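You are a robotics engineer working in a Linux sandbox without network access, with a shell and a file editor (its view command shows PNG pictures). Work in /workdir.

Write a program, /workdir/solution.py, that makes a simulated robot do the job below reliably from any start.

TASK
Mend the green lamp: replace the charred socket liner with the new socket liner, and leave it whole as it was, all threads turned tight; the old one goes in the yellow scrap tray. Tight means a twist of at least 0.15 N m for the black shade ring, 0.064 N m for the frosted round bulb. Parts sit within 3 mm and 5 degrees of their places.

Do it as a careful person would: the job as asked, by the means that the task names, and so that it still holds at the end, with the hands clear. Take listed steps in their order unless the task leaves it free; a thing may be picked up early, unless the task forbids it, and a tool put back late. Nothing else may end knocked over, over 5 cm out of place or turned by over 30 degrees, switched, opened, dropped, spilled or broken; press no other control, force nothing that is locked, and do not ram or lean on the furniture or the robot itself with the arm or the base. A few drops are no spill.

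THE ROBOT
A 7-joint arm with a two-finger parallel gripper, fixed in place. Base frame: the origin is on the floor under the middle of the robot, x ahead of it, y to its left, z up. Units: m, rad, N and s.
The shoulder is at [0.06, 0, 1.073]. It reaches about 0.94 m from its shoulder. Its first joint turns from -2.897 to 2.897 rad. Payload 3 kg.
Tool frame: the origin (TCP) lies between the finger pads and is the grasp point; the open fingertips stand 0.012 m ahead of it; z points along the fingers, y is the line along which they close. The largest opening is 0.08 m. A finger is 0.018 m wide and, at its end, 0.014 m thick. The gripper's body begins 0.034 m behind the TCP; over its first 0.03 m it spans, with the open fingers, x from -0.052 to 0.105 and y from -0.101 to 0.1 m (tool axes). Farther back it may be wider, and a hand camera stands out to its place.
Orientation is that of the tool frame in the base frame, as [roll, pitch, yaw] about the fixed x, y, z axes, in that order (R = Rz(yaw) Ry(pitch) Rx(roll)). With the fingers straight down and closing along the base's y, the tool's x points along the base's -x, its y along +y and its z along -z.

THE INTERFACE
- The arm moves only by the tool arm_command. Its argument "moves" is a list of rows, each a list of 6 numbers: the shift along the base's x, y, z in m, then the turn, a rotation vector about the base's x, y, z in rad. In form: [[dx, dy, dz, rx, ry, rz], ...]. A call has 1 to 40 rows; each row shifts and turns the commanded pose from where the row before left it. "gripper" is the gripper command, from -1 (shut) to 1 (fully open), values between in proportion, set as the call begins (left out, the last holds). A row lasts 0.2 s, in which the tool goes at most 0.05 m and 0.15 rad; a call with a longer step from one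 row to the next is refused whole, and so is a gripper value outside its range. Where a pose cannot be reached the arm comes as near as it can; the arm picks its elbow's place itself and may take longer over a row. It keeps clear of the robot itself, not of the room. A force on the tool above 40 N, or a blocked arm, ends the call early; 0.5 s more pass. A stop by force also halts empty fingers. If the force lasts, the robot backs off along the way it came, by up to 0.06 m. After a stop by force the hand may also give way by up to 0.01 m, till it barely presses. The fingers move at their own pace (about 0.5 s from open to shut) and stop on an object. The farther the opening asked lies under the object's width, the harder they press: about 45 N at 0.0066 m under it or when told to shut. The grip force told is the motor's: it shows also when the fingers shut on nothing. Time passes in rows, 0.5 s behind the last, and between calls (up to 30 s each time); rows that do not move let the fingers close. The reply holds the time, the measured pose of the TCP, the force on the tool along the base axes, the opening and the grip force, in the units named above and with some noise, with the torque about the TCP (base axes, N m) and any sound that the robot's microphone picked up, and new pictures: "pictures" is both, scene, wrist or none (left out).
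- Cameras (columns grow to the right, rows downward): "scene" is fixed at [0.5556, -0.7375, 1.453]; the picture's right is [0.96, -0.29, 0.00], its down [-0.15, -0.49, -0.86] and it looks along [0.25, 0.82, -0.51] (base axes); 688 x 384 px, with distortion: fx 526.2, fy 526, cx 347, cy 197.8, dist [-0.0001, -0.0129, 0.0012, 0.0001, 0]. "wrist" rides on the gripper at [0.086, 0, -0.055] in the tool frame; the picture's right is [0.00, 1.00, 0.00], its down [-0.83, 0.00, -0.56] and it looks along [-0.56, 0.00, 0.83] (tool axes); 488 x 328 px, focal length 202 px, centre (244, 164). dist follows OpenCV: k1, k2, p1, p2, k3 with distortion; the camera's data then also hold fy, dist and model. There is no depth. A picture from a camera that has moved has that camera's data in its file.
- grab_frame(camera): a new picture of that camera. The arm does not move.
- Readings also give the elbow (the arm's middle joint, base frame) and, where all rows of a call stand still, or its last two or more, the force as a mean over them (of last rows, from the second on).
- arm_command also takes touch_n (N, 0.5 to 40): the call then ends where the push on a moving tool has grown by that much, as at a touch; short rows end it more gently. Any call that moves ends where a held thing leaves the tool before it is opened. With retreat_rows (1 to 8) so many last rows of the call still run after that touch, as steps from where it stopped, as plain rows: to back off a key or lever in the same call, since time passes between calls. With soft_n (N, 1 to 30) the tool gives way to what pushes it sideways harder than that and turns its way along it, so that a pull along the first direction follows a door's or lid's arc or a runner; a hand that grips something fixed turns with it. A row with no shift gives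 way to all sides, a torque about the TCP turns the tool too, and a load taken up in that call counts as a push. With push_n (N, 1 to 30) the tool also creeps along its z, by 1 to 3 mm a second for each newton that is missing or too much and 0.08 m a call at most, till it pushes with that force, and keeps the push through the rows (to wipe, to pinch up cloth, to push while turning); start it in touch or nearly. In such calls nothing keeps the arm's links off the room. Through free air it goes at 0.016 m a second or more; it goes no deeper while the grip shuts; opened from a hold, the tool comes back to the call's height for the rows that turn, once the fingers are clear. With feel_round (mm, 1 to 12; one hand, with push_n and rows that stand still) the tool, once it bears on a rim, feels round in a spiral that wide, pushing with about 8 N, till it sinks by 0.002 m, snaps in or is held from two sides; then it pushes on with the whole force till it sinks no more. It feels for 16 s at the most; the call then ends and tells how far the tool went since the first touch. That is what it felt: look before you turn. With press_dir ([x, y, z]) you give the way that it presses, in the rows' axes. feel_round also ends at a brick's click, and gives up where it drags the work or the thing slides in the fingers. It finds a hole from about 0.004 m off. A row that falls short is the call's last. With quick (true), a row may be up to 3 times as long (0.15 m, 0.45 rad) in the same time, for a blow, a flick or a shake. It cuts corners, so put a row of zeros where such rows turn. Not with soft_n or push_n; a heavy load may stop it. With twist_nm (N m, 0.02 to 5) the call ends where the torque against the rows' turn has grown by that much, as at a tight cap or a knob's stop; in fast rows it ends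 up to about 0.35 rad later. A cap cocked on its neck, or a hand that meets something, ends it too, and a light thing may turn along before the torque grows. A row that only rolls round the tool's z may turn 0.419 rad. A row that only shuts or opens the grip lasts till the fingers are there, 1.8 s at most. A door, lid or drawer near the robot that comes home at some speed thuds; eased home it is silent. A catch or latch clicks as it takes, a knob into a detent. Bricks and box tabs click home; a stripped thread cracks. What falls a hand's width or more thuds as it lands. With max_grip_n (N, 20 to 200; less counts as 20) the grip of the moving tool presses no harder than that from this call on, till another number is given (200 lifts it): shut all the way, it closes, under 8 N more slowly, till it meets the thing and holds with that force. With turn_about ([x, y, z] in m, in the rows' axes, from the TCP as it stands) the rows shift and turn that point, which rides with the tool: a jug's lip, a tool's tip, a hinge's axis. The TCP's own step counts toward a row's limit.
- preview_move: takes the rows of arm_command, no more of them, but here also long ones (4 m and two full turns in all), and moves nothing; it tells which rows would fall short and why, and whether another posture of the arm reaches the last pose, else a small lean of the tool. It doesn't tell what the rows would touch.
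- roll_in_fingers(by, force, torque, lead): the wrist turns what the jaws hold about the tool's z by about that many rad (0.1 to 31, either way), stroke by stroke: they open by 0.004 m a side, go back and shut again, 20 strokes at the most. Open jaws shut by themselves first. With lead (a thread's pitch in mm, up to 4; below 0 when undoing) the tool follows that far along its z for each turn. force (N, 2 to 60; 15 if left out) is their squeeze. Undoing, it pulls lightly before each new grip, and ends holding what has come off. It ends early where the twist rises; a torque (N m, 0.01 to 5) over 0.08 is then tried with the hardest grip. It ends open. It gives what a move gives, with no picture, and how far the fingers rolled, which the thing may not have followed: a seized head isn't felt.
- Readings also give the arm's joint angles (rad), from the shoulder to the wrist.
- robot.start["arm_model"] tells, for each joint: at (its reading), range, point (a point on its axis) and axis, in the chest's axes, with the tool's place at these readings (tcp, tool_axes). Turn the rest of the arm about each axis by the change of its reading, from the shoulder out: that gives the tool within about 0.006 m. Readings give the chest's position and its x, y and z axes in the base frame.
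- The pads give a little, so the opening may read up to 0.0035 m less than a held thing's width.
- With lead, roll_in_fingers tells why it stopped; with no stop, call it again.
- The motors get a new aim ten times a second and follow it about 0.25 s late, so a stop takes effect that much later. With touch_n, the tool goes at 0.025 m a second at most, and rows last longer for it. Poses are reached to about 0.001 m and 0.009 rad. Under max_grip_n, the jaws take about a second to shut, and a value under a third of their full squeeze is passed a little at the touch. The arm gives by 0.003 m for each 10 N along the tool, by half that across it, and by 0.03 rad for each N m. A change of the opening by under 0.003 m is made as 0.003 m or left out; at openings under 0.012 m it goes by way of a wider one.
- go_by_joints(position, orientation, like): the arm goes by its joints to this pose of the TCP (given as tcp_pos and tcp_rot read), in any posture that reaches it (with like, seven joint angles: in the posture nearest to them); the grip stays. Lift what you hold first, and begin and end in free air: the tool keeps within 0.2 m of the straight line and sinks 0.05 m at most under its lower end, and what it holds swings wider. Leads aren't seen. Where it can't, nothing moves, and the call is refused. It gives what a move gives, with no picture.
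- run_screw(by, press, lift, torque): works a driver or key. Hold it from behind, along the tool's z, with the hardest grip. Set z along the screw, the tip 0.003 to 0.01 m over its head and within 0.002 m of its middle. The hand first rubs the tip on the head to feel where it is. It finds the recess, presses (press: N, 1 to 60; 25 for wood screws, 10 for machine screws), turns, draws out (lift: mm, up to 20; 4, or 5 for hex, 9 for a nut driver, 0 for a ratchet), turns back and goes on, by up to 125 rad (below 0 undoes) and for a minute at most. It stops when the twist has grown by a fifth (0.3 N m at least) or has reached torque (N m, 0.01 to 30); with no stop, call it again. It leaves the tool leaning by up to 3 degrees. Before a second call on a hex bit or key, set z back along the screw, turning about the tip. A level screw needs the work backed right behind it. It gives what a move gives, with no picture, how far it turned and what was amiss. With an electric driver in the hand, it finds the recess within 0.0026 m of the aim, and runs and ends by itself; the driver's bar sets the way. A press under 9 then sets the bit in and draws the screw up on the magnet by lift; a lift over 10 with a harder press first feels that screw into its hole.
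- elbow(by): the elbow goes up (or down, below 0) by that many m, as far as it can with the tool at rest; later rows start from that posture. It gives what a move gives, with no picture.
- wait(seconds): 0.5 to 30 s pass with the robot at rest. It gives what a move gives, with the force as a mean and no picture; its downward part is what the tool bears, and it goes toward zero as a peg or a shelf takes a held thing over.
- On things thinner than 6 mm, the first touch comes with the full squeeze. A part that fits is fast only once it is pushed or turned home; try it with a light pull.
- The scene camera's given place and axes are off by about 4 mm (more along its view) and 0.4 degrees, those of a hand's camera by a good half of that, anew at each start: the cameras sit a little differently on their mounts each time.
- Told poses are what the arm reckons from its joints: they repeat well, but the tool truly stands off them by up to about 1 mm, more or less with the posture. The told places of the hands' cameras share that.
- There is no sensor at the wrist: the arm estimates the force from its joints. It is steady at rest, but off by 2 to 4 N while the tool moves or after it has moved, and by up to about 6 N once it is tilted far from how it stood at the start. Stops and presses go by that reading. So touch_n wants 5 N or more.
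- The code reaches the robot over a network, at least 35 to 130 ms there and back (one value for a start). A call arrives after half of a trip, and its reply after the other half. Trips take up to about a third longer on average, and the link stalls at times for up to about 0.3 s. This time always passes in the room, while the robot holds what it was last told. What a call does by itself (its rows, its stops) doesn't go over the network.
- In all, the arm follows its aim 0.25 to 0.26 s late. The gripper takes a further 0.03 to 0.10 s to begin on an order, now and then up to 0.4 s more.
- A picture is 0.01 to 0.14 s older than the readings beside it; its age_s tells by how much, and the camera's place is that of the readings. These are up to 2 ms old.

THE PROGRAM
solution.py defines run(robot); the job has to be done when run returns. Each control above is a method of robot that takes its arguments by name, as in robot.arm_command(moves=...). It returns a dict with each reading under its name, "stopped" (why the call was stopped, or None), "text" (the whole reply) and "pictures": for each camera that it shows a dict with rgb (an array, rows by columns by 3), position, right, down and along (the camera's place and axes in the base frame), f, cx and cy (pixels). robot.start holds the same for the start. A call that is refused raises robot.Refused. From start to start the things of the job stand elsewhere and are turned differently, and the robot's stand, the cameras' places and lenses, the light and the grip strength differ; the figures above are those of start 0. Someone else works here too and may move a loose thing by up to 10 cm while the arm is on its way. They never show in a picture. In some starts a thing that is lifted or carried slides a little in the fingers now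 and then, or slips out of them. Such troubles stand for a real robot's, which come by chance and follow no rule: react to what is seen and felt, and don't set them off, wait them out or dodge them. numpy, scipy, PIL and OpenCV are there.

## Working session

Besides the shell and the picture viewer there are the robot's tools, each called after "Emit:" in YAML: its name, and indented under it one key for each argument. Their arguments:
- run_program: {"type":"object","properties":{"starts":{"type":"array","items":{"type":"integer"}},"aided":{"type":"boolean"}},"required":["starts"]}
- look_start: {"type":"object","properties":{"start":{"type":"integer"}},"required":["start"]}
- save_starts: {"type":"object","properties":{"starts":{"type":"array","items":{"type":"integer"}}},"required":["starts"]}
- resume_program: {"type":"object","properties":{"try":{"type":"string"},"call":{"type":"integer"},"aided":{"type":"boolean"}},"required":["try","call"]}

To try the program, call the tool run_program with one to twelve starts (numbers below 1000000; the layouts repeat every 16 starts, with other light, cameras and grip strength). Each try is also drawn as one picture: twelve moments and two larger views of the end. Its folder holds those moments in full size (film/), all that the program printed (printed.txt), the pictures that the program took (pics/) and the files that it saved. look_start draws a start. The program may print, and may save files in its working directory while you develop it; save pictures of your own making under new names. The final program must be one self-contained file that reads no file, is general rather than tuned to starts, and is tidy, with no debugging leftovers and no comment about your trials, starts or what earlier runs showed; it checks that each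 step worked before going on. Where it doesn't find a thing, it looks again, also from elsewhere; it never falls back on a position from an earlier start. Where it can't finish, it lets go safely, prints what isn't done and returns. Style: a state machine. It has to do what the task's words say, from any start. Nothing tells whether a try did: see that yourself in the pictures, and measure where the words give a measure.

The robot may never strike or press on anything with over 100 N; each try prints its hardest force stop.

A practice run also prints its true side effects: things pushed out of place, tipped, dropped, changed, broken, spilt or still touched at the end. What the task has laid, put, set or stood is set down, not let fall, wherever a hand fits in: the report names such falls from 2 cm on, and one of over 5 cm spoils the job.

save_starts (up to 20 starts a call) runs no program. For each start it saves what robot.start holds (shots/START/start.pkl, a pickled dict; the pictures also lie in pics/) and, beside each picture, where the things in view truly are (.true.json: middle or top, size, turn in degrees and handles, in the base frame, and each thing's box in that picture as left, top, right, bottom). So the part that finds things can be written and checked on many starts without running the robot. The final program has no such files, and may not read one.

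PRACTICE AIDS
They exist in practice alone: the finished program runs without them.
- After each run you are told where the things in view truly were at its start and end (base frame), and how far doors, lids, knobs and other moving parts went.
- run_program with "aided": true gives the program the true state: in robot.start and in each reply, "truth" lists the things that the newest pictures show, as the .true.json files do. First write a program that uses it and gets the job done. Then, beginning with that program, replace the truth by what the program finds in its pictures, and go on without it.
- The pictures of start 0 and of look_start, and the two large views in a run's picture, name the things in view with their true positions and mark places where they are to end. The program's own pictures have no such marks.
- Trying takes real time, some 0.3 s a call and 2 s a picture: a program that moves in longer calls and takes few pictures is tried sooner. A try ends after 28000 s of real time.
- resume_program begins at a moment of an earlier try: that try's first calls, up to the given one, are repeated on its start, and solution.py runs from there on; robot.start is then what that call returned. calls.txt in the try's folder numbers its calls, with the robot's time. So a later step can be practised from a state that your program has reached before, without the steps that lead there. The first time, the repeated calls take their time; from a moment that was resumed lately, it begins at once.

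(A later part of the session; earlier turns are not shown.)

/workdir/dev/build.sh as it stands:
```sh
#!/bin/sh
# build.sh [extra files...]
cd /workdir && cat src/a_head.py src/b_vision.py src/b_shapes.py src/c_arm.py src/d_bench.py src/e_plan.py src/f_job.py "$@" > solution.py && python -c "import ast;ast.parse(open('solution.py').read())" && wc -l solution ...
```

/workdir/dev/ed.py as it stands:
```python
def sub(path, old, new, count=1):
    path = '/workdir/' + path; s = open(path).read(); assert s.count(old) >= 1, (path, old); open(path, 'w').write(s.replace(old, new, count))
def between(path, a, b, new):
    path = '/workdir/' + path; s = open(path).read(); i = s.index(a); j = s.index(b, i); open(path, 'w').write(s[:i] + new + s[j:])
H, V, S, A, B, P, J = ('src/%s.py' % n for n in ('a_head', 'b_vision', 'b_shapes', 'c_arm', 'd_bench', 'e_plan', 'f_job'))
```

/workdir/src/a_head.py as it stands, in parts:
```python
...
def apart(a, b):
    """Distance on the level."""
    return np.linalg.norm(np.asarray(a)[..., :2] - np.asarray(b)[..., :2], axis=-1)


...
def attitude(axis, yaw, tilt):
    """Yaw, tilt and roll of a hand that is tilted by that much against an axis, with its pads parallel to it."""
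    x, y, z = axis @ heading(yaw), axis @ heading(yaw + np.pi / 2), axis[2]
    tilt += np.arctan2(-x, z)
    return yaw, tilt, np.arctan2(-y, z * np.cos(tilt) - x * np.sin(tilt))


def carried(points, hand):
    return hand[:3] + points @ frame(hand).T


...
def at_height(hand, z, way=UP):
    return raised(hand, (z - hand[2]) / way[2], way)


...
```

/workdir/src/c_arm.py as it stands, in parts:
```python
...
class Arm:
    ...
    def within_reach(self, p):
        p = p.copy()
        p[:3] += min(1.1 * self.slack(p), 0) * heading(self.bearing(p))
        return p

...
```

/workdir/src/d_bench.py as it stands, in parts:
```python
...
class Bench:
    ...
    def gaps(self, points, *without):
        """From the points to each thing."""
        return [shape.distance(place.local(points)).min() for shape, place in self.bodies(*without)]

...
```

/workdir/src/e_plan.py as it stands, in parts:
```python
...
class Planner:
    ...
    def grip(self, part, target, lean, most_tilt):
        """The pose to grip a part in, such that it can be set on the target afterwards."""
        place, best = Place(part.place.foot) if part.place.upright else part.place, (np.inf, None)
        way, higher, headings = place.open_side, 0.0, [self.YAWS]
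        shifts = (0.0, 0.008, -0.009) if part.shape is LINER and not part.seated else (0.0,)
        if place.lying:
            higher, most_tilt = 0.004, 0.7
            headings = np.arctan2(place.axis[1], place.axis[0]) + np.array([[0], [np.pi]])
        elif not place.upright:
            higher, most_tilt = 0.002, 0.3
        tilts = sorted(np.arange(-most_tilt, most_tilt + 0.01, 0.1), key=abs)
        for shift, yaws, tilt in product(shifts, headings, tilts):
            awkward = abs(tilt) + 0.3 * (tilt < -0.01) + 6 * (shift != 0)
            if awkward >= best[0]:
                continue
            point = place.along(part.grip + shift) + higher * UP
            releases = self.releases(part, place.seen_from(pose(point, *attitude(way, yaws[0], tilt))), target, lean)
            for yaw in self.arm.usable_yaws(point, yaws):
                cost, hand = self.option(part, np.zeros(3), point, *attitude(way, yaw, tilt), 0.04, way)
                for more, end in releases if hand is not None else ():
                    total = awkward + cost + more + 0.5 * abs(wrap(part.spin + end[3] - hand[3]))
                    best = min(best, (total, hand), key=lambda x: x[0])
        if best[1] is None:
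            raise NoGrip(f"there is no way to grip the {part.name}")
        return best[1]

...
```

```bash
cd /workdir/dev; cat > e32.py <<'E'
from ed import *
between(P, '        count = int(apart(start, target) / 0.01', '\n\ndef pinch', '''        count = int(apart(start, target) / 0.01 + abs(start[3] - target[3]) / 0.15) + 2
        for z in max(start[2], target[2]) + np.arange(0, 0.2, 0.01):
            straight = np.linspace(at_height(start, z), at_height(target, z), count)
            across = np.array([self.arm.within_reach(hand) for hand in straight])
            if all(min(bench.gaps(carried(load, hand), bench.held)) > 0.018 for hand in across):
                break
        bends = apart(across, straight) > 0.001
        bends[[0, -1]] = z > np.array([start[2], target[2]]) + 0.002
        return [*across[bends], target]
''')
E
python e32.py; cd ..; sed -n '/def way/,/^def pinch/p' src/e_plan.py; cd dev; python v14.py 1000 1004 1012 1005 | cut -c1-200
```

```text
    def way(self, target, opening):
        """Up, across and down to the target, no higher than the things in between ask."""
        start, bench = self.arm.aim, self.bench
        load = hand_points(opening)
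        if bench.held:
            load = np.vstack([load, bench.grip.spread(bench.held.shape.points)])
        count = int(apart(start, target) / 0.01 + abs(start[3] - target[3]) / 0.15) + 2
        for z in max(start[2], target[2]) + np.arange(0, 0.2, 0.01):
            straight = np.linspace(at_height(start, z), at_height(target, z), count)
            across = np.array([self.arm.within_reach(hand) for hand in straight])
            if all(min(bench.gaps(carried(load, hand), bench.held)) > 0.018 for hand in across):
                break
        bends = apart(across, straight) > 0.001
        bends[[0, -1]] = z > np.array([start[2], target[2]]) + 0.002
        return [*across[bends], target]


def pinch(gap, wanted):
1000 r=0.635 bearing 0.55 liner [-132.  -93.  -11.]
   dome   to [-177.   25.] pick [-0.03 -0.    0.  ] gap 22 slack 166 | put [-0.31  0.    0.  ] gap 30 slack 160 spin 0.00 top 259 t 0.3 0.2
   bulb   to [115. -25.] pick [ 0.89  0.   -0.  ] gap 24 slack 170 | put [1.07 0.   0.  ] gap 6 slack 153 spin 0.00 top 180 t 0.1 0.0
   shade  to [-68. 134.] pick [ 0.23  0.   -0.  ] gap 16 slack 169 | put [0.11 0.   0.  ] gap 24 slack 43 spin 0.00 top 139 t 0.2 0.1
      gaps liner-dome 51 liner-shade 160 dome-shade 30
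   charre to [218. -10.] pick [-0.42 -0.    0.  ] gap 7 slack 168 | put [-0.11  0.    0.  ] gap 5 slack 89 spin 0.00 top 131 t 1.1 0.1
   new li to [0. 0.] pick [-0.36 -0.    0.  ] gap 5 slack 268 | put [-0.16  0.    0.  ] gap 9 slack 168 spin 0.00 top 131 t 1.2 0.1
   shade  to [0. 0.] pick [-0.29  0.    0.  ] gap 24 slack 43 | put [-0.16  0.    0.  ] gap 16 slack 169 spin 0.00 top 139 t 0.1 0.1
   bulb   to [0. 0.] pick [ 1.07  0.   -0.  ] gap 6 slack 153 | put [0.89 0.   0.  ] gap 24 slack 170 spin 0.00 top 180 t 0.1 0.1
   dome   to [0. 0.] pick [ 0.61 -0.   -0.  ] gap 30 slack 160 | put [0.89 0.   0.  ] gap 22 slack 166 spin 0.00 top 259 t 0.1 0.1
1004 r=0.792 bearing 0.53 liner [-221.  -38.    0.]
   dome   to [-276.   85.] pick [-0.01  0.4   0.  ] gap 20 slack 86 | put [-0.35  0.4   0.  ] gap 30 slack 14 spin 0.00 top 259 t 0.4 0.2
   bulb   to [115. -25.] pick [ 0.91  0.   -0.  ] gap 24 slack 12 | put [ 1.05  0.01 -0.02] gap 5 slack 1 spin 0.00 top 180 t 0.1 0.1
   shade  to [-137.   35.] pick [ 0.38  0.1  -0.  ] gap 16 slack 30 | put [0.21 0.1  0.  ] gap 18 slack 13 spin 0.00 top 139 t 0.2 0.1
      gaps liner-dome 59 liner-shade 35 dome-shade 23
   charre to [218. -10.] pick [-0.66  0.4   0.  ] gap 7 slack 65 | put [-0.41  0.44  0.02] gap 4 slack 1 spin 0.00 top 131 t 1.8 0.1
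   new li to [0. 0.] pick [-0.42 -0.    0.  ] gap 16 slack 68 | put [-0.14  0.    0.  ] gap 9 slack 11 spin 0.00 top 131 t 0.8 0.1
   shade  to [0. 0.] pick [ 0.21  0.1  -0.  ] gap 18 slack 13 | put [0.38 0.1  0.  ] gap 16 slack 30 spin 0.00 top 139 t 0.2 0.0
   bulb   to [0. 0.] pick [ 1.05  0.02 -0.03] gap 5 slack 4 | put [ 0.9   0.   -0.03] gap 23 slack 17 spin 0.00 top 180 t 0.1 0.0
   dome   to [0. 0.] pick [ 0.56  0.4  -0.  ] gap 30 slack 7 | put [0.91 0.4  0.  ] gap 20 slack 57 spin 0.00 top 259 t 0.4 0.1
1012 r=0.769 bearing 0.72 liner [-163.  -25.    0.]
   dome   to [-167.  105.] pick [ 0.06  0.5  -0.  ] gap 20 slack 123 | put [-0.14  0.5   0.  ] gap 30 slack 5 spin 0.00 top 259 t 0.7 0.2
   bulb   to [115. -25.] pick [ 0.72  0.   -0.  ] gap 24 slack 35 | put [0.87 0.   0.  ] gap 6 slack 41 spin 0.00 top 180 t 0.1 0.1
   shade  to [-286.  -34.] pick [ 0.46  0.   -0.  ] gap 16 slack 34 | put [0.08 0.   0.  ] gap 24 slack 28 spin 0.00 top 139 t 0.1 0.1
      gaps liner-dome 54 liner-shade 47 dome-shade 59
   charre to [218. -10.] pick [-0.46  0.1   0.  ] gap 7 slack 51 | put [-0.19  0.1   0.  ] gap 5 slack 14 spin 0.00 top 131 t 0.8 0.0
   new li to [0. 0.] pick [-0.68 -0.    0.  ] gap 16 slack 47 | put [-0.46  0.    0.  ] gap 9 slack 34 spin 0.00 top 131 t 0.6 0.0
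   shade  to [0. 0.] pick [-0.84  0.    0.  ] gap 24 slack 28 | put [-0.46  0.    0.  ] gap 16 slack 34 spin 0.00 top 139 t 0.1 0.1
   bulb   to [0. 0.] pick [ 0.87  0.   -0.  ] gap 6 slack 41 | put [0.72 0.   0.  ] gap 24 slack 35 spin 0.00 top 180 t 0.1 0.0
   dome   to [0. 0.] pick [ 0.39  0.6  -0.  ] gap 25 slack 10 | put [0.59 0.6  0.  ] gap 19 slack 120 spin -0.00 top 259 t 0.5 0.0
1005 r=0.675 bearing 0.64 liner [-179.  -36.    0.]
   dome   to [-246.   65.] pick [ 0.01 -0.   -0.  ] gap 22 slack 127 | put [-0.33  0.    0.  ] gap 30 slack 56 spin 0.00 top 259 t 0.2 0.2
   bulb   to [115. -25.] pick [ 0.8  0.  -0. ] gap 24 slack 130 | put [0.97 0.   0.  ] gap 6 slack 124 spin 0.00 top 180 t 0.1 0.1
   shade  to [-98. 115.] pick [ 0.15  0.   -0.  ] gap 16 slack 129 | put [0. 0. 0.] gap 15 slack 17 spin 0.00 top 139 t 0.2 0.1
      gaps liner-dome 45 liner-shade 95 dome-shade 33
   charre to [218. -10.] pick [-0.51 -0.    0.  ] gap 7 slack 128 | put [-0.21  0.    0.  ] gap 5 slack 69 spin 0.00 top 131 t 1.0 0.0
   new li to [0. 0.] pick [-0.26 -0.    0.  ] gap 16 slack 160 | put [0.01 0.   0.  ] gap 9 slack 128 spin 0.00 top 131 t 0.7 0.0
   shade  to [0. 0.] pick [-0.13  0.    0.  ] gap 20 slack 17 | put [0.01 0.   0.  ] gap 16 slack 129 spin 0.00 top 139 t 0.0 0.0
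   bulb   to [0. 0.] pick [ 0.97  0.   -0.  ] gap 6 slack 124 | put [0.8 0.  0. ] gap 24 slack 130 spin 0.00 top 180 t 0.0 0.0
   dome   to [0. 0.] pick [ 0.45 -0.   -0.  ] gap 30 slack 56 | put [0.8 0.  0. ] gap 22 slack 127 spin 0.00 top 259 t 0.0 0.1
```

```bash
cd /workdir; cat > dev/queue.json <<'E'
[{"run":"048_start57","look":21,"slips":[0.03],"until":"check"},
 {"run":"048_start57","look":25,"slips":[0.05]},
 {"run":"048_start57","look":25,"slips":[0.13]},
 {"run":"048_start57","look":25,"slips":[0.2]}]
E
sh dev/build.sh dev/hook.py dev/resume.py
```

```text
1463 solution.py
```

Emit:
resume_program:
  try: "048_start57"
  call: 74
  aided: true

```text
start 57: the program ran to its end; ended at 499 s after 122 calls; force stops 0; side effects: lp burnt was dropped, not set down; picture: runs/081_start57/film.png
truly, at the start (base frame, m): new socket liner middle [0.462, 0.572, 0.768], turned 55.0 degrees; green enamel shade middle [0.636, 0.438, 0.831], turned -45.0 degrees; opal lamp dome middle [0.636, 0.438, 0.886], turned -45.0 degrees; yellow scrap tray top [0.783, 0.277, 0.755], turned 45.0 degrees
truly, at the end (base frame, m): green enamel shade middle [0.637, 0.438, 0.831], turned -50.0 degrees; opal lamp dome middle [0.638, 0.439, 0.886], turned -45.0 degrees; charred socket liner middle [0.758, 0.412, 0.765], turned -146.0 degrees; yellow scrap tray top [0.784, 0.277, 0.755], turned 45.0 degrees; green lamp base middle [0.637, 0.438, 0.795], turned -45.0 degrees; yellow scrap tray middle [0.784, 0.277, 0.762], turned -45.0 degrees; brown lamp plug middle [0.781, 0.424, 0.758], turned 45.0 degrees; lamp repair board middle [0.682, 0.499, 0.754], turned -45.0 degrees; brown lamp cord middle [0.826, 0.407, 0.754]
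CASE {'run': '048_start57', 'look': 21, 'slips': [0.03], 'until': 'check'}
LANDED charred socket liner [0.105 0.067 0.014] tilt 90 hand [ 0.035 -0.002]
t=222 Trying to put the charred liner in the scrap tray: a move was stopped: the held thing left the tool (emulated)
t=235 old_liner_out searched charred liner: [0.661 0.413 0.86 ] -> [0.769 0.398 0.764] lean 1.54
t=471 Trying to put the charred liner in the scrap tray: there is no way to grip the charred liner
t=478 Trying to put the charred liner in the scrap tray: there is no way to grip the charred liner
t=485 Trying to put the charred liner in the scrap tray: there is no way to grip the charred liner
t=491 Trying to put the charred liner in the scrap tray: there is no way to grip the charred liner
Not done: put the charred liner in the scrap tray; check the lamp and the tray
t=499 calls 122 pics 21
```

Emit:
resume_program:
  try: "048_start57"
  call: 89
  aided: true

```text
start 57: the program ran to its end; ended at 280 s after 25 calls; force stops 0; side effects: none; picture: runs/082_start57/film.png
truly, at the start (base frame, m): new socket liner middle [0.462, 0.572, 0.768], turned 55.0 degrees; green enamel shade middle [0.636, 0.438, 0.831], turned -45.0 degrees; opal lamp dome middle [0.636, 0.438, 0.886], turned -45.0 degrees; yellow scrap tray top [0.783, 0.277, 0.755], turned 45.0 degrees
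truly, at the end (base frame, m): new socket liner middle [0.636, 0.438, 0.822], turned 53.0 degrees; green enamel shade middle [0.471, 0.695, 0.777], turned -45.0 degrees; opal lamp dome middle [0.598, 0.582, 0.798], turned -45.0 degrees; brass socket shell middle [0.471, 0.695, 0.77], turned -45.0 degrees; black shade ring middle [0.471, 0.695, 0.772], turned -44.0 degrees; frosted round bulb middle [0.699, 0.339, 0.789], turned 135.0 degrees; charred socket liner middle [0.782, 0.277, 0.772], turned -44.0 degrees; yellow scrap tray top [0.784, 0.277, 0.755], turned 45.0 degrees; green lamp base middle [0.636, 0.438, 0.795], turned -45.0 degrees; lamp repair board middle [0.682, 0.499, 0.754], turned -45.0 degrees; brown lamp plug middle [0.781, 0.424, 0.758], turned 45.0 degrees; brown lamp cord middle [0.826, 0.407, 0.754]; yellow scrap tray middle [0.784, 0.277, 0.762], turned -45.0 degrees
CASE {'run': '048_start57', 'look': 25, 'slips': [0.05]}
LANDED new socket liner [-0.218 -0.029  0.017] tilt 0 hand [-0.218 -0.031]
t=250 Trying to fit the new liner: a move was stopped: the held thing left the tool (emulated)
t=254 new_liner_in searched new liner: [0.463 0.572 0.861] -> [0.462 0.572 0.752] lean 0.00
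The lamp is mended, and the charred liner is in the scrap tray.
t=280 calls 25 pics 5
```

Emit:
resume_program:
  try: "048_start57"
  call: 89
  aided: true

```text
start 57: the program ran to its end; ended at 278 s after 25 calls; force stops 0; side effects: none; picture: runs/083_start57/film.png
truly, at the start (base frame, m): new socket liner middle [0.462, 0.572, 0.768], turned 55.0 degrees; green enamel shade middle [0.636, 0.438, 0.831], turned -45.0 degrees; opal lamp dome middle [0.636, 0.438, 0.886], turned -45.0 degrees; yellow scrap tray top [0.783, 0.277, 0.755], turned 45.0 degrees
truly, at the end (base frame, m): new socket liner middle [0.636, 0.438, 0.822], turned 53.0 degrees; green enamel shade middle [0.471, 0.695, 0.777], turned -45.0 degrees; opal lamp dome middle [0.598, 0.582, 0.798], turned -45.0 degrees; brass socket shell middle [0.471, 0.695, 0.77], turned -45.0 degrees; black shade ring middle [0.471, 0.695, 0.772], turned -44.0 degrees; frosted round bulb middle [0.699, 0.339, 0.789], turned 135.0 degrees; charred socket liner middle [0.782, 0.277, 0.772], turned -44.0 degrees; yellow scrap tray top [0.784, 0.277, 0.755], turned 45.0 degrees; green lamp base middle [0.636, 0.438, 0.795], turned -45.0 degrees; lamp repair board middle [0.682, 0.499, 0.754], turned -45.0 degrees; brown lamp plug middle [0.781, 0.424, 0.758], turned 45.0 degrees; brown lamp cord middle [0.826, 0.407, 0.754]; yellow scrap tray middle [0.784, 0.277, 0.762], turned -45.0 degrees
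CASE {'run': '048_start57', 'look': 25, 'slips': [0.13]}
LANDED new socket liner [-0.141 -0.017  0.017] tilt 0 hand [-0.137 -0.02 ]
t=250 Trying to fit the new liner: a move was stopped: the held thing left the tool (emulated)
t=255 new_liner_in searched new liner: [0.528 0.523 0.86 ] -> [0.525 0.526 0.752] lean 0.00
The lamp is mended, and the charred liner is in the scrap tray.
t=278 calls 25 pics 5
```

Emit:
resume_program:
  try: "048_start57"
  call: 89
  aided: true

```text
start 57: the program ran to its end; ended at 284 s after 25 calls; force stops 0; side effects: none; picture: runs/084_start57/film.png
truly, at the start (base frame, m): new socket liner middle [0.462, 0.572, 0.768], turned 55.0 degrees; green enamel shade middle [0.636, 0.438, 0.831], turned -45.0 degrees; opal lamp dome middle [0.636, 0.438, 0.886], turned -45.0 degrees; yellow scrap tray top [0.783, 0.277, 0.755], turned 45.0 degrees
truly, at the end (base frame, m): new socket liner middle [0.637, 0.438, 0.822], turned 52.0 degrees; green enamel shade middle [0.471, 0.695, 0.777], turned -45.0 degrees; opal lamp dome middle [0.598, 0.582, 0.798], turned -45.0 degrees; brass socket shell middle [0.471, 0.695, 0.77], turned -45.0 degrees; black shade ring middle [0.471, 0.695, 0.772], turned -44.0 degrees; frosted round bulb middle [0.699, 0.339, 0.789], turned 135.0 degrees; charred socket liner middle [0.782, 0.277, 0.772], turned -44.0 degrees; yellow scrap tray top [0.784, 0.277, 0.755], turned 45.0 degrees; green lamp base middle [0.636, 0.438, 0.795], turned -45.0 degrees; lamp repair board middle [0.682, 0.499, 0.754], turned -45.0 degrees; brown lamp plug middle [0.781, 0.424, 0.758], turned 45.0 degrees; brown lamp cord middle [0.826, 0.407, 0.754]; yellow scrap tray middle [0.784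, 0.277, 0.762], turned -45.0 degrees
CASE {'run': '048_start57', 'look': 25, 'slips': [0.2]}
LANDED new socket liner [-0.072 -0.01   0.017] tilt 0 hand [-0.068 -0.011]
t=251 Trying to fit the new liner: a move was stopped: the held thing left the tool (emulated)
t=255 new_liner_in searched new liner: [0.583 0.48  0.86 ] -> [0.579 0.483 0.751] lean 0.00
The lamp is mended, and the charred liner is in the scrap tray.
t=284 calls 25 pics 5
```

```bash
cd /workdir/dev; cat > e33.py <<'E'
from ed import *
sub(P, 'way, higher, headings = place.open_side, 0.0, [self.YAWS]', 'way, higher, headings, slant = place.open_side, 0.0, [self.YAWS], 0.04')
sub(P, 'higher, most_tilt = 0.004, 0.7', 'higher, most_tilt, slant = 0.004, 0.7, 0.26')
sub(P, '*attitude(way, yaw, tilt), 0.04, way)', '*attitude(way, yaw, tilt), slant, way)')
E
python e33.py; cd ..; cat > dev/queue.json <<'E'
[{"run":"048_start57","look":21,"slips":[0.03],"until":"check"},
 {"run":"048_start57","look":29,"slips":[0.04]},
 {"run":"048_start57","look":29,"slips":[0.13]},
 {"run":"048_start57","look":29,"slips":[0.25]}]
E
sh dev/build.sh dev/hook.py dev/resume.py
```

```text
1463 solution.py
```

Emit:
resume_program:
  try: "048_start57"
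  call: 74
  aided: true

```text
start 57: the program ran to its end; ended at 494 s after 120 calls; force stops 0; side effects: lp burnt was dropped, not set down; picture: runs/085_start57/film.png
truly, at the start (base frame, m): new socket liner middle [0.462, 0.572, 0.768], turned 55.0 degrees; green enamel shade middle [0.636, 0.438, 0.831], turned -45.0 degrees; opal lamp dome middle [0.636, 0.438, 0.886], turned -45.0 degrees; yellow scrap tray top [0.783, 0.277, 0.755], turned 45.0 degrees
truly, at the end (base frame, m): green enamel shade middle [0.637, 0.438, 0.831], turned -48.0 degrees; opal lamp dome middle [0.637, 0.438, 0.886], turned -45.0 degrees; charred socket liner middle [0.722, 0.379, 0.765], turned 81.0 degrees; yellow scrap tray top [0.784, 0.277, 0.755], turned 45.0 degrees; green lamp base middle [0.637, 0.438, 0.795], turned -45.0 degrees; yellow scrap tray middle [0.784, 0.277, 0.762], turned -45.0 degrees; brown lamp plug middle [0.781, 0.424, 0.758], turned 45.0 degrees; lamp repair board middle [0.682, 0.499, 0.754], turned -45.0 degrees; brown lamp cord middle [0.826, 0.407, 0.754]
CASE {'run': '048_start57', 'look': 21, 'slips': [0.03], 'until': 'check'}
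LANDED charred socket liner [0.103 0.018 0.014] tilt 90 hand [ 0.035 -0.002]
t=222 Trying to put the charred liner in the scrap tray: a move was stopped: the held thing left the tool (emulated)
t=226 old_liner_out searched charred liner: [0.661 0.413 0.86 ] -> [0.741 0.376 0.763] lean 1.56
t=463 Trying to put the charred liner in the scrap tray: there is no way to grip the charred liner
t=470 Trying to put the charred liner in the scrap tray: there is no way to grip the charred liner
t=478 Trying to put the charred liner in the scrap tray: there is no way to grip the charred liner
t=485 Trying to put the charred liner in the scrap tray: there is no way to grip the charred liner
Not done: put the charred liner in the scrap tray; check the lamp and the tray
t=494 calls 120 pics 20
```

Emit:
resume_program:
  try: "048_start57"
  call: 108
  aided: true

```text
start 57: the program ran to its end; ended at 336 s after 29 calls; force stops 0; side effects: none; picture: runs/086_start57/film.png
truly, at the start (base frame, m): new socket liner middle [0.462, 0.572, 0.768], turned 55.0 degrees; green enamel shade middle [0.636, 0.438, 0.831], turned -45.0 degrees; opal lamp dome middle [0.636, 0.438, 0.886], turned -45.0 degrees; yellow scrap tray top [0.783, 0.277, 0.755], turned 45.0 degrees
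truly, at the end (base frame, m): new socket liner middle [0.637, 0.438, 0.822], turned 54.0 degrees; green enamel shade middle [0.637, 0.438, 0.832], turned -46.0 degrees; opal lamp dome middle [0.598, 0.582, 0.798], turned -45.0 degrees; brass socket shell middle [0.637, 0.438, 0.826], turned -46.0 degrees; black shade ring middle [0.637, 0.438, 0.828], turned -46.0 degrees; frosted round bulb middle [0.699, 0.339, 0.789], turned 135.0 degrees; charred socket liner middle [0.782, 0.277, 0.772], turned -44.0 degrees; yellow scrap tray top [0.784, 0.277, 0.755], turned 45.0 degrees; green lamp base middle [0.636, 0.438, 0.795], turned -45.0 degrees; lamp repair board middle [0.682, 0.499, 0.754], turned -45.0 degrees; brown lamp plug middle [0.781, 0.424, 0.758], turned 45.0 degrees; brown lamp cord middle [0.826, 0.407, 0.754]; yellow scrap tray middle [0.784, 0.277, 0.762], turned -45.0 degrees
CASE {'run': '048_start57', 'look': 29, 'slips': [0.04]}
LANDED brass socket shell [-0.299  0.064  0.019] tilt 0 hand [-0.299  0.064]
t=278 Trying to put the shell back, with shade and ring: a move was stopped: the held thing left the tool (emulated)
t=301 shade_on searched shade: [0.471 0.695 0.85 ] -> [0.471 0.695 0.751] lean 0.01
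The lamp is mended, and the charred liner is in the scrap tray.
t=335 calls 29 pics 6
```

Emit:
resume_program:
  try: "048_start57"
  call: 108
  aided: true

```text
start 57: the program ran to its end; ended at 332 s after 27 calls; force stops 0; side effects: none; picture: runs/087_start57/film.png
truly, at the start (base frame, m): new socket liner middle [0.462, 0.572, 0.768], turned 55.0 degrees; green enamel shade middle [0.636, 0.438, 0.831], turned -45.0 degrees; opal lamp dome middle [0.636, 0.438, 0.886], turned -45.0 degrees; yellow scrap tray top [0.783, 0.277, 0.755], turned 45.0 degrees
truly, at the end (base frame, m): new socket liner middle [0.636, 0.439, 0.822], turned 53.0 degrees; green enamel shade middle [0.636, 0.439, 0.832], turned -41.0 degrees; opal lamp dome middle [0.599, 0.582, 0.798], turned -45.0 degrees; brass socket shell middle [0.636, 0.439, 0.826], turned -41.0 degrees; black shade ring middle [0.636, 0.439, 0.828], turned -40.0 degrees; frosted round bulb middle [0.699, 0.339, 0.789], turned 135.0 degrees; charred socket liner middle [0.782, 0.277, 0.772], turned -44.0 degrees; yellow scrap tray top [0.784, 0.277, 0.755], turned 45.0 degrees; green lamp base middle [0.636, 0.438, 0.795], turned -45.0 degrees; lamp repair board middle [0.682, 0.499, 0.754], turned -45.0 degrees; brown lamp plug middle [0.781, 0.424, 0.758], turned 45.0 degrees; brown lamp cord middle [0.826, 0.407, 0.754]; yellow scrap tray middle [0.784, 0.277, 0.762], turned -45.0 degrees
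CASE {'run': '048_start57', 'look': 29, 'slips': [0.13]}
LANDED brass socket shell [-0.228  0.049  0.024] tilt 19 hand [-0.22   0.047]
t=279 Trying to put the shell back, with shade and ring: a move was stopped: the held thing left the tool (emulated)
t=300 shade_on searched shade: [0.515 0.627 0.859] -> [0.517 0.632 0.756] lean 0.32
The lamp is mended, and the charred liner is in the scrap tray.
t=332 calls 27 pics 6
```

Emit:
resume_program:
  try: "048_start57"
  call: 108
  aided: true

```text
start 57: the program ran to its end; ended at 320 s after 25 calls; force stops 0; side effects: none; picture: runs/088_start57/film.png
truly, at the start (base frame, m): new socket liner middle [0.462, 0.572, 0.768], turned 55.0 degrees; green enamel shade middle [0.636, 0.438, 0.831], turned -45.0 degrees; opal lamp dome middle [0.636, 0.438, 0.886], turned -45.0 degrees; yellow scrap tray top [0.783, 0.277, 0.755], turned 45.0 degrees
truly, at the end (base frame, m): new socket liner middle [0.636, 0.438, 0.822], turned 54.0 degrees; green enamel shade middle [0.637, 0.438, 0.832], turned -22.0 degrees; opal lamp dome middle [0.599, 0.583, 0.798], turned -45.0 degrees; brass socket shell middle [0.637, 0.438, 0.826], turned -22.0 degrees; black shade ring middle [0.637, 0.438, 0.828], turned -22.0 degrees; frosted round bulb middle [0.699, 0.339, 0.789], turned 135.0 degrees; charred socket liner middle [0.782, 0.277, 0.772], turned -44.0 degrees; yellow scrap tray top [0.784, 0.277, 0.755], turned 45.0 degrees; green lamp base middle [0.636, 0.438, 0.795], turned -45.0 degrees; lamp repair board middle [0.682, 0.499, 0.754], turned -45.0 degrees; brown lamp plug middle [0.781, 0.424, 0.758], turned 45.0 degrees; brown lamp cord middle [0.826, 0.407, 0.754]; yellow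 scrap tray middle [0.784, 0.277, 0.762], turned -45.0 degrees
CASE {'run': '048_start57', 'look': 29, 'slips': [0.25]}
LANDED brass socket shell [-0.142 -0.016  0.029] tilt 30 hand [-0.102  0.022]
t=280 Trying to put the shell back, with shade and ring: a move was stopped: the held thing left the tool (emulated)
t=284 shade_on searched shade: [0.58  0.527 0.859] -> [0.533 0.533 0.762] lean 0.51
The lamp is mended, and the charred liner is in the scrap tray.
t=320 calls 25 pics 5
```

```bash
cd /workdir; sh dev/build.sh dev/hook.py; cp -r src dev/src_bak3
```

```text
1412 solution.py
```

Emit:
run_program:
  starts: [59,64,65,66,67,68,69,70,71,72,75,76]
  aided: true

```text
start 59: the program ran to its end; ended at 485 s after 187 calls; force stops 0; side effects: none; picture: runs/089_start59/film.png
truly, at the start (base frame, m): new socket liner middle [0.564, 0.558, 0.768], turned 57.0 degrees; green enamel shade middle [0.707, 0.438, 0.831], turned -45.0 degrees; opal lamp dome middle [0.707, 0.438, 0.886], turned -45.0 degrees; yellow scrap tray top [0.854, 0.277, 0.755], turned 45.0 degrees
truly, at the end (base frame, m): green enamel shade middle [0.707, 0.438, 0.831], turned -62.0 degrees; opal lamp dome middle [0.708, 0.439, 0.886], turned -45.0 degrees; charred socket liner middle [0.853, 0.278, 0.772], turned -44.0 degrees; yellow scrap tray top [0.854, 0.277, 0.755], turned 45.0 degrees; green lamp base middle [0.707, 0.438, 0.795], turned -46.0 degrees; yellow scrap tray middle [0.854, 0.277, 0.762], turned -45.0 degrees; brown lamp plug middle [0.852, 0.424, 0.758], turned 45.0 degrees; lamp repair board middle [0.753, 0.498, 0.754], turned -45.0 degrees; brown lamp cord middle [0.897, 0.406, 0.754]
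The lamp is mended, and the charred liner is in the scrap tray.
t=485 calls 187 pics 43

start 64: the program ran to its end; ended at 453 s after 184 calls; force stops 0; side effects: none; picture: runs/089_start64/film.png
truly, at the start (base frame, m): new socket liner middle [0.552, 0.433, 0.768], turned 11.0 degrees; green enamel shade middle [0.636, 0.297, 0.831], turned -45.0 degrees; opal lamp dome middle [0.636, 0.297, 0.886], turned -45.0 degrees; yellow scrap tray top [0.784, 0.136, 0.755], turned 45.0 degrees
truly, at the end (base frame, m): green enamel shade middle [0.637, 0.297, 0.831], turned -48.0 degrees; opal lamp dome middle [0.637, 0.297, 0.886], turned -45.0 degrees; charred socket liner middle [0.784, 0.136, 0.772], turned -45.0 degrees; yellow scrap tray top [0.784, 0.136, 0.755], turned 45.0 degrees; green lamp base middle [0.637, 0.297, 0.795], turned -46.0 degrees; yellow scrap tray middle [0.784, 0.136, 0.762], turned -45.0 degrees; brown lamp plug middle [0.781, 0.282, 0.758], turned 45.0 degrees; lamp repair board middle [0.682, 0.357, 0.754], turned -45.0 degrees; brown lamp cord middle [0.827, 0.265, 0.754]
The lamp is mended, and the charred liner is in the scrap tray.
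t=453 calls 184 pics 42

start 65: the program ran to its end; ended at 463 s after 183 calls; force stops 1, the hardest at 40 N; side effects: none; picture: runs/089_start65/film.png
truly, at the start (base frame, m): new socket liner middle [0.553, 0.484, 0.768], turned -175.0 degrees; green enamel shade middle [0.601, 0.332, 0.831], turned -45.0 degrees; opal lamp dome middle [0.601, 0.332, 0.886], turned -45.0 degrees; yellow scrap tray top [0.748, 0.171, 0.755], turned 45.0 degrees; green lamp base middle [0.601, 0.332, 0.795], turned -45.0 degrees; lamp repair board middle [0.647, 0.392, 0.754], turned -45.0 degrees; yellow scrap tray middle [0.748, 0.171, 0.762], turned -45.0 degrees
truly, at the end (base frame, m): green enamel shade middle [0.601, 0.332, 0.831], turned -47.0 degrees; opal lamp dome middle [0.602, 0.333, 0.886], turned -45.0 degrees; charred socket liner middle [0.749, 0.171, 0.772], turned -46.0 degrees; yellow scrap tray top [0.748, 0.171, 0.755], turned 45.0 degrees; green lamp base middle [0.601, 0.332, 0.795], turned -45.0 degrees; yellow scrap tray middle [0.748, 0.171, 0.762], turned -45.0 degrees; brown lamp plug middle [0.746, 0.318, 0.758], turned 45.0 degrees; lamp repair board middle [0.647, 0.392, 0.754], turned -45.0 degrees; brown lamp cord middle [0.791, 0.301, 0.754]
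The lamp is mended, and the charred liner is in the scrap tray.
t=463 calls 183 pics 42

start 66: the program ran to its end; ended at 467 s after 185 calls; force stops 0; side effects: none; picture: runs/089_start66/film.png
truly, at the start (base frame, m): new socket liner middle [0.566, 0.47, 0.768], turned -62.0 degrees; green enamel shade middle [0.636, 0.368, 0.831], turned -45.0 degrees; opal lamp dome middle [0.636, 0.368, 0.886], turned -45.0 degrees; yellow scrap tray top [0.783, 0.206, 0.755], turned 45.0 degrees
truly, at the end (base frame, m): green enamel shade middle [0.637, 0.368, 0.831], turned -49.0 degrees; opal lamp dome middle [0.638, 0.369, 0.886], turned -42.0 degrees; charred socket liner middle [0.784, 0.206, 0.772], turned -45.0 degrees; yellow scrap tray top [0.784, 0.207, 0.755], turned 45.0 degrees; green lamp base middle [0.637, 0.368, 0.795], turned -46.0 degrees; yellow scrap tray middle [0.784, 0.207, 0.762], turned -45.0 degrees; brown lamp plug middle [0.781, 0.353, 0.758], turned 45.0 degrees; lamp repair board middle [0.682, 0.428, 0.754], turned -45.0 degrees; brown lamp cord middle [0.827, 0.336, 0.754]
The lamp is mended, and the charred liner is in the scrap tray.
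t=466 calls 185 pics 42

start 67: the program ran to its end; ended at 491 s after 207 calls; force stops 1, the hardest at 40 N; side effects: none; picture: runs/089_start67/film.png
truly, at the start (base frame, m): new socket liner middle [0.507, 0.429, 0.768], turned -43.0 degrees; green enamel shade middle [0.53, 0.332, 0.831], turned -45.0 degrees; opal lamp dome middle [0.53, 0.332, 0.886], turned -45.0 degrees; yellow scrap tray top [0.677, 0.171, 0.755], turned 45.0 degrees; yellow scrap tray middle [0.677, 0.171, 0.762], turned -45.0 degrees
truly, at the end (base frame, m): green enamel shade middle [0.531, 0.332, 0.831], turned -57.0 degrees; opal lamp dome middle [0.532, 0.333, 0.886], turned -41.0 degrees; charred socket liner middle [0.676, 0.171, 0.772], turned -46.0 degrees; yellow scrap tray top [0.678, 0.171, 0.755], turned 45.0 degrees; green lamp base middle [0.531, 0.332, 0.795], turned -46.0 degrees; yellow scrap tray middle [0.678, 0.171, 0.762], turned -45.0 degrees; brown lamp plug middle [0.675, 0.318, 0.758], turned 45.0 degrees; lamp repair board middle [0.576, 0.392, 0.754], turned -45.0 degrees; brown lamp cord middle [0.721, 0.3, 0.754]
t=256 new_liner_in searched new liner: [0.532 0.332 0.804] -> [0.532 0.331 0.805] lean 0.00
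t=458 Trying to put the dome back: a move was stopped: stopped in row 4: the held thing left the tool; the commanded pose is now the measured one
t=462 dome_on searched dome: [0.499 0.551 0.805] -> [0.498 0.552 0.751] lean 0.00
The lamp is mended, and the charred liner is in the scrap tray.
t=491 calls 207 pics 45

start 68: the program ran to its end; ended at 501 s after 200 calls; force stops 1, the hardest at 40 N; side effects: none; picture: runs/089_start68/film.png
truly, at the start (base frame, m): new socket liner middle [0.504, 0.606, 0.768], turned -11.0 degrees; green enamel shade middle [0.637, 0.509, 0.831], turned -45.0 degrees; opal lamp dome middle [0.637, 0.509, 0.886], turned -45.0 degrees; yellow scrap tray top [0.784, 0.348, 0.755], turned 45.0 degrees
truly, at the end (base frame, m): green enamel shade middle [0.636, 0.509, 0.831], turned -55.0 degrees; opal lamp dome middle [0.636, 0.51, 0.886], turned -40.0 degrees; charred socket liner middle [0.783, 0.348, 0.772], turned -45.0 degrees; yellow scrap tray top [0.784, 0.348, 0.755], turned 45.0 degrees; green lamp base middle [0.636, 0.509, 0.795], turned -47.0 degrees; yellow scrap tray middle [0.784, 0.348, 0.762], turned -45.0 degrees; brown lamp plug middle [0.781, 0.495, 0.758], turned 45.0 degrees; lamp repair board middle [0.682, 0.569, 0.754], turned -45.0 degrees; brown lamp cord middle [0.827, 0.477, 0.754]
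t=283 new_liner_in searched new liner: [0.637 0.508 0.803] -> [0.637 0.509 0.804] lean 0.00
The lamp is mended, and the charred liner is in the scrap tray.
t=500 calls 200 pics 43

start 69: the program ran to its end; ended at 460 s after 189 calls; force stops 0; side effects: none; picture: runs/089_start69/film.png
truly, at the start (base frame, m): new socket liner middle [0.51, 0.595, 0.768], turned -80.0 degrees; green enamel shade middle [0.672, 0.474, 0.831], turned -45.0 degrees; opal lamp dome middle [0.672, 0.474, 0.886], turned -45.0 degrees; yellow scrap tray top [0.819, 0.312, 0.755], turned 45.0 degrees
truly, at the end (base frame, m): green enamel shade middle [0.672, 0.474, 0.831], turned -47.0 degrees; opal lamp dome middle [0.672, 0.475, 0.886], turned -45.0 degrees; charred socket liner middle [0.818, 0.312, 0.772], turned -44.0 degrees; yellow scrap tray top [0.819, 0.312, 0.755], turned 45.0 degrees; green lamp base middle [0.672, 0.474, 0.795], turned -45.0 degrees; yellow scrap tray middle [0.819, 0.312, 0.762], turned -45.0 degrees; brown lamp plug middle [0.817, 0.459, 0.758], turned 45.0 degrees; lamp repair board middle [0.718, 0.534, 0.754], turned -45.0 degrees; brown lamp cord middle [0.862, 0.442, 0.754]
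The lamp is mended, and the charred liner is in the scrap tray.
t=460 calls 189 pics 43

start 70: the program ran to its end; ended at 506 s after 199 calls; force stops 0; side effects: none; picture: runs/089_start70/film.png
truly, at the start (base frame, m): new socket liner middle [0.515, 0.429, 0.768], turned 114.0 degrees; green enamel shade middle [0.601, 0.332, 0.831], turned -45.0 degrees; opal lamp dome middle [0.601, 0.332, 0.886], turned -45.0 degrees; brass socket shell middle [0.601, 0.332, 0.825], turned -45.0 degrees
truly, at the end (base frame, m): green enamel shade middle [0.601, 0.332, 0.831], turned -49.0 degrees; opal lamp dome middle [0.601, 0.333, 0.886], turned -45.0 degrees; brass socket shell middle [0.601, 0.332, 0.825], turned -49.0 degrees; charred socket liner middle [0.747, 0.171, 0.772], turned -45.0 degrees; yellow scrap tray top [0.748, 0.171, 0.755], turned 45.0 degrees; green lamp base middle [0.601, 0.332, 0.795], turned -48.0 degrees; yellow scrap tray middle [0.748, 0.171, 0.762], turned -45.0 degrees; brown lamp plug middle [0.746, 0.318, 0.758], turned 45.0 degrees; lamp repair board middle [0.647, 0.392, 0.754], turned -45.0 degrees; brown lamp cord middle [0.792, 0.3, 0.754]
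t=255 Trying to put the shell back, with shade and ring: a move was stopped: stopped in row 5: the held thing left the tool; the commanded pose is now the measured one
t=281 shade_on searched shade: [0.645 0.477 0.805] -> [0.643 0.477 0.75 ] lean 0.02
The lamp is mended, and the charred liner is in the scrap tray.
t=506 calls 199 pics 45

start 71: the program ran to its end; ended at 505 s after 189 calls; force stops 0; side effects: lp burnt was dropped, not set down; picture: runs/089_start71/film.png
truly, at the start (base frame, m): new socket liner middle [0.414, 0.41, 0.768], turned 144.0 degrees; green enamel shade middle [0.495, 0.368, 0.831], turned -45.0 degrees; opal lamp dome middle [0.495, 0.368, 0.886], turned -45.0 degrees; yellow scrap tray top [0.642, 0.206, 0.755], turned 45.0 degrees; yellow scrap tray middle [0.642, 0.206, 0.762], turned -45.0 degrees
truly, at the end (base frame, m): green enamel shade middle [0.495, 0.368, 0.831], turned -59.0 degrees; opal lamp dome middle [0.495, 0.369, 0.886], turned -45.0 degrees; charred socket liner middle [0.575, 0.339, 0.765], turned -33.0 degrees; yellow scrap tray top [0.642, 0.206, 0.755], turned 45.0 degrees; green lamp base middle [0.495, 0.368, 0.795], turned -45.0 degrees; yellow scrap tray middle [0.642, 0.206, 0.762], turned -45.0 degrees; brown lamp plug middle [0.64, 0.353, 0.758], turned 45.0 degrees; lamp repair board middle [0.541, 0.428, 0.754], turned -45.0 degrees; brown lamp cord middle [0.685, 0.336, 0.754]
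t=215 Trying to put the charred liner in the scrap tray: a move was stopped: stopped in row 6: the held thing left the tool; the commanded pose is now the measured one
t=227 old_liner_out searched charred liner: [0.589 0.265 0.86 ] -> [0.584 0.351 0.764] lean 1.51
t=478 Trying to put the charred liner in the scrap tray: there is no way to grip the charred liner
t=484 Trying to put the charred liner in the scrap tray: there is no way to grip the charred liner
t=491 Trying to put the charred liner in the scrap tray: there is no way to grip the charred liner
t=498 Trying to put the charred liner in the scrap tray: there is no way to grip the charred liner
Not done: put the charred liner in the scrap tray; check the lamp and the tray
t=505 calls 189 pics 43

start 72: the program ran to its end; ended at 464 s after 190 calls; force stops 0; side effects: none; picture: runs/089_start72/film.png
truly, at the start (base frame, m): new socket liner middle [0.442, 0.358, 0.757], turned -72.0 degrees; green enamel shade middle [0.601, 0.332, 0.831], turned -45.0 degrees; opal lamp dome middle [0.601, 0.332, 0.886], turned -45.0 degrees; yellow scrap tray top [0.748, 0.171, 0.755], turned 45.0 degrees
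truly, at the end (base frame, m): green enamel shade middle [0.601, 0.332, 0.831], turned -53.0 degrees; opal lamp dome middle [0.601, 0.333, 0.886], turned -45.0 degrees; charred socket liner middle [0.747, 0.172, 0.772], turned -45.0 degrees; yellow scrap tray top [0.748, 0.171, 0.755], turned 45.0 degrees; green lamp base middle [0.601, 0.332, 0.795], turned -49.0 degrees; yellow scrap tray middle [0.748, 0.171, 0.762], turned -45.0 degrees; brown lamp plug middle [0.746, 0.318, 0.758], turned 45.0 degrees; lamp repair board middle [0.647, 0.392, 0.754], turned -45.0 degrees; brown lamp cord middle [0.792, 0.299, 0.754]
The lamp is mended, and the charred liner is in the scrap tray.
t=464 calls 190 pics 42

start 75: the program ran to its end; ended at 454 s after 184 calls; force stops 0; side effects: none; picture: runs/089_start75/film.png
truly, at the start (base frame, m): new socket liner middle [0.564, 0.558, 0.768], turned 57.0 degrees; green enamel shade middle [0.707, 0.438, 0.831], turned -45.0 degrees; opal lamp dome middle [0.707, 0.438, 0.886], turned -45.0 degrees; yellow scrap tray top [0.854, 0.277, 0.755], turned 45.0 degrees
truly, at the end (base frame, m): green enamel shade middle [0.708, 0.439, 0.831], turned -55.0 degrees; opal lamp dome middle [0.708, 0.44, 0.886], turned -45.0 degrees; charred socket liner middle [0.854, 0.277, 0.772], turned -50.0 degrees; yellow scrap tray top [0.854, 0.277, 0.755], turned 45.0 degrees; green lamp base middle [0.708, 0.439, 0.795], turned -47.0 degrees; yellow scrap tray middle [0.854, 0.277, 0.762], turned -45.0 degrees; brown lamp plug middle [0.852, 0.424, 0.758], turned 45.0 degrees; lamp repair board middle [0.753, 0.498, 0.754], turned -45.0 degrees; brown lamp cord middle [0.898, 0.406, 0.754]
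The lamp is mended, and the charred liner is in the scrap tray.
t=454 calls 184 pics 42

start 76: the program ran to its end; ended at 460 s after 189 calls; force stops 0; side effects: none; picture: runs/089_start76/film.png
truly, at the start (base frame, m): new socket liner middle [0.559, 0.532, 0.768], turned -71.0 degrees; green enamel shade middle [0.743, 0.403, 0.831], turned -45.0 degrees; opal lamp dome middle [0.743, 0.403, 0.886], turned -45.0 degrees; yellow scrap tray top [0.89, 0.242, 0.755], turned 45.0 degrees
truly, at the end (base frame, m): green enamel shade middle [0.743, 0.403, 0.831], turned -59.0 degrees; opal lamp dome middle [0.743, 0.404, 0.886], turned -45.0 degrees; charred socket liner middle [0.892, 0.241, 0.772], turned -45.0 degrees; yellow scrap tray top [0.89, 0.242, 0.755], turned 45.0 degrees; green lamp base middle [0.743, 0.403, 0.795], turned -50.0 degrees; yellow scrap tray middle [0.89, 0.242, 0.762], turned -45.0 degrees; brown lamp plug middle [0.887, 0.388, 0.758], turned 45.0 degrees; lamp repair board middle [0.789, 0.463, 0.754], turned -45.0 degrees; brown lamp cord middle [0.934, 0.369, 0.754]
The lamp is mended, and the charred liner is in the scrap tray.
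t=460 calls 189 pics 42
```

```bash
cd /workdir/runs; for s in 65 67 68; do echo "== $s"; grep -n -B6 -A3 "exceed\|40 N\|above" 089_start$s/log.txt | cut -c1-190 | head -30; done; echo; sed -n '/^ *[0-9]* OLD_LINER_OUT/,/NEW_LINER_IN/p' 089_start71/log.txt | cut -c1-190 | head -30
```

```text
== 65
89-  293       #124 arm_ [0.6011, 0.3327, 0.8336] 3.135 w 0.0478 F [-0.5, 0.3, 1.9] Mz 0.16 
90-  294       #125 arm_ [0.6012, 0.3327, 0.8336] 3.135 w 0.0478 F [-1.2, -0.1, 3.8] Mz 0.16 
91-  296       #126 arm_ [0.6014, 0.3329, 0.8335] 3.135 w 0.0478 F [-2.3, -0.6, 7.5] Mz 0.16 
92-  297       #127 arm_ [0.6015, 0.3332, 0.8337] 3.135 w 0.0478 F [-3.1, -1.3, 10.0] Mz 0.17 
93-  298       #128 arm_ [0.6015, 0.3332, 0.8336] 3.135 w 0.0478 F [-4.0, -0.4, 13.2] Mz 0.16 
94-  299       #129 arm_ [0.6016, 0.3332, 0.8336] 3.135 w 0.0478 F [-4.8, -0.8, 15.3] Mz 0.16 
95:  300       #130 arm_ [0.6009, 0.3329, 0.8327] 3.135 w 0.0478 F [0.1, 0.8, 0.4] Mz 0.1 stopped in row 3: the force on the tool passed its limit at 40 N heard: snap
96-  317       #134 roll [0.601, 0.3329, 0.8385] 3.005 w 0.0728 F [-0.6, 0.7, -0.9] Mz 0.12 the twist at the wrist rose to the torque asked for fingers rolled: 0.035
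97-  319   look 33 #137 [0.601, 0.333, 0.894, -0.137, -0.002, 0.006] w 0.0598
98-  319     review shade | err base [-0.7, 0.9, -1.7] shade [-0.7, 0.9, -1.7]
== 67
95-  296       #136 arm_ [0.5319, 0.3321, 0.8352] -2.095 w 0.0476 F [-0.1, 0.3, 2.6] Mz -0.02 
96-  297       #137 arm_ [0.5319, 0.3322, 0.8352] -2.095 w 0.0476 F [-0.5, -0.2, 4.7] Mz 0.02 
97-  298       #138 arm_ [0.5319, 0.3321, 0.8351] -2.094 w 0.0476 F [-1.1, 0.8, 8.7] Mz 0.0 
98-  299       #139 arm_ [0.532, 0.3323, 0.8351] -2.094 w 0.0476 F [-2.3, -1.5, 11.3] Mz 0.0 
99-  301       #140 arm_ [0.5321, 0.3323, 0.835] -2.095 w 0.0476 F [-3.1, -0.8, 15.4] Mz 0.02 
100-  302       #141 arm_ [0.5321, 0.3324, 0.8349] -2.095 w 0.0476 F [-3.8, -1.3, 17.5] Mz 0.01 
101:  303       #142 arm_ [0.5319, 0.3321, 0.8341] -2.095 w 0.0478 F [0.3, 0.3, 1.5] Mz 0.01 stopped in row 2: the force on the tool passed its limit at 40 N heard: snap
102-  330       #146 roll [0.5319, 0.3317, 0.842] -2.208 w 0.0789 F [0.7, 0.4, 1.8] Mz -0.14 the twist at the wrist rose to the torque asked for fingers rolled: 0.035
103-  333   look 34 #149 [0.531, 0.332, 0.896, 0.932, 0.007, -0.006] w 0.0596
104-  333     review shade | err base [0.9, -0.3, 0.4] shade [0.9, -0.3, 0.4]
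== 68
101-  326       #141 arm_ [0.6361, 0.5084, 0.8345] 3.14 w 0.0479 F [-1.0, 0.1, 5.9] Mz 0.17 
102-  327       #142 arm_ [0.6363, 0.5086, 0.8343] 3.14 w 0.0479 F [-1.5, -0.6, 8.9] Mz 0.18 
103-  328       #143 arm_ [0.6363, 0.5088, 0.8343] 3.14 w 0.0479 F [-0.4, -0.8, 10.1] Mz 0.19 
104-  329       #144 arm_ [0.6363, 0.5089, 0.8343] 3.14 w 0.0479 F [-0.8, -0.1, 12.8] Mz 0.18 
105-  331       #145 arm_ [0.6363, 0.509, 0.8342] 3.14 w 0.0479 F [-1.3, -0.6, 14.5] Mz 0.18 
106-  332       #146 arm_ [0.6364, 0.509, 0.8341] 3.14 w 0.0479 F [-2.5, -1.7, 17.7] Mz 0.16 
107:  333       #147 arm_ [0.6366, 0.5087, 0.8334] 3.14 w 0.0479 F [0.4, 1.0, 2.3] Mz 0.16 stopped in row 3: the force on the tool passed its limit at 40 N heard: snap
108-  354       #151 roll [0.636, 0.5089, 0.8415] 3.012 w 0.0794 F [1.6, 0.0, 1.1] Mz -0.03 the twist at the wrist rose to the torque asked for fingers rolled: 0.035
109-  357   look 34 #154 [0.636, 0.509, 0.895, -0.13, 0.005, 0.002] w 0.0604
110-  357     review shade | err base [0.1, -0.1, -0.5] shade [0.1, -0.1, -0.5]

  198 OLD_LINER_OUT #69
  203   look 21 #72 [0.495, 0.367, 0.881, 0.131, -0.003, -0.002] w 0.0357
  203     review charred liner | err base [-0.3, -1.0, -0.1] old [-0.3, 0.0, -0.1]
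  212   look 22 #77 [0.494, 0.367, 0.882, 0.133, -0.0, 0.004] w 0.0282 grip [-1.4 -0.3 22.1] [-0.008  0.014 -1.   ]
  212     review None | err base [-0.3, -1.0, -0.1] old [0.8, 0.0, -0.3] tilt 1
  215       #78 arm_ [0.5874, 0.2649, 0.8824] -3.005 w 0.0081 F [-0.8, -0.6, -1.7] Mz 0.03 stopped in row 6: the held thing left the tool; the commanded po
  215   SETBACK a move was stopped: stopped in row 6: the held thing left the tool; the commanded pose is now the measured one
  216       #79 wait [0.5874, 0.2647, 0.8821] -3.007 w 0.0 F [-1.1, -0.7, -2.0] Mz -0.06 
  219   look 23 #82 [0.587, 0.265, 0.937, 0.135, 0.002, 0.004] w 0.012
  219   SEARCH charred liner [0.589 0.265 0.86 ]
  227   look 24 #84 [0.569, 0.201, 1.041, 0.788, -0.0, -0.002] w 0.012
  227   found [0.584 0.351 0.764]
  227 OLD_LINER_OUT #84
  227 NEW_LINER_IN #84
  478 OLD_LINER_OUT #180
  478   SETBACK there is no way to grip the charred liner
  483       #181 wait [0.5118, 0.2578, 1.0405] -2.353 w 0.0503 F [-0.7, -0.3, -3.6] Mz -0.03 
  484 OLD_LINER_OUT #182
  484   SETBACK there is no way to grip the charred liner
  490       #183 wait [0.5118, 0.2578, 1.0405] -2.353 w 0.0623 F [-0.6, -0.3, -3.5] Mz -0.05 
  491 OLD_LINER_OUT #184
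  491   SETBACK there is no way to grip the charred liner
  497       #185 wait [0.5118, 0.2578, 1.0405] -2.353 w 0.0742 F [-0.3, -0.4, -3.4] Mz -0.04 
  498 OLD_LINER_OUT #186
  498   SETBACK there is no way to grip the charred liner
  503       #187 wait [0.5118, 0.2578, 1.0405] -2.353 w 0.08 F [-0.5, -0.4, -3.4] Mz -0.05 
```

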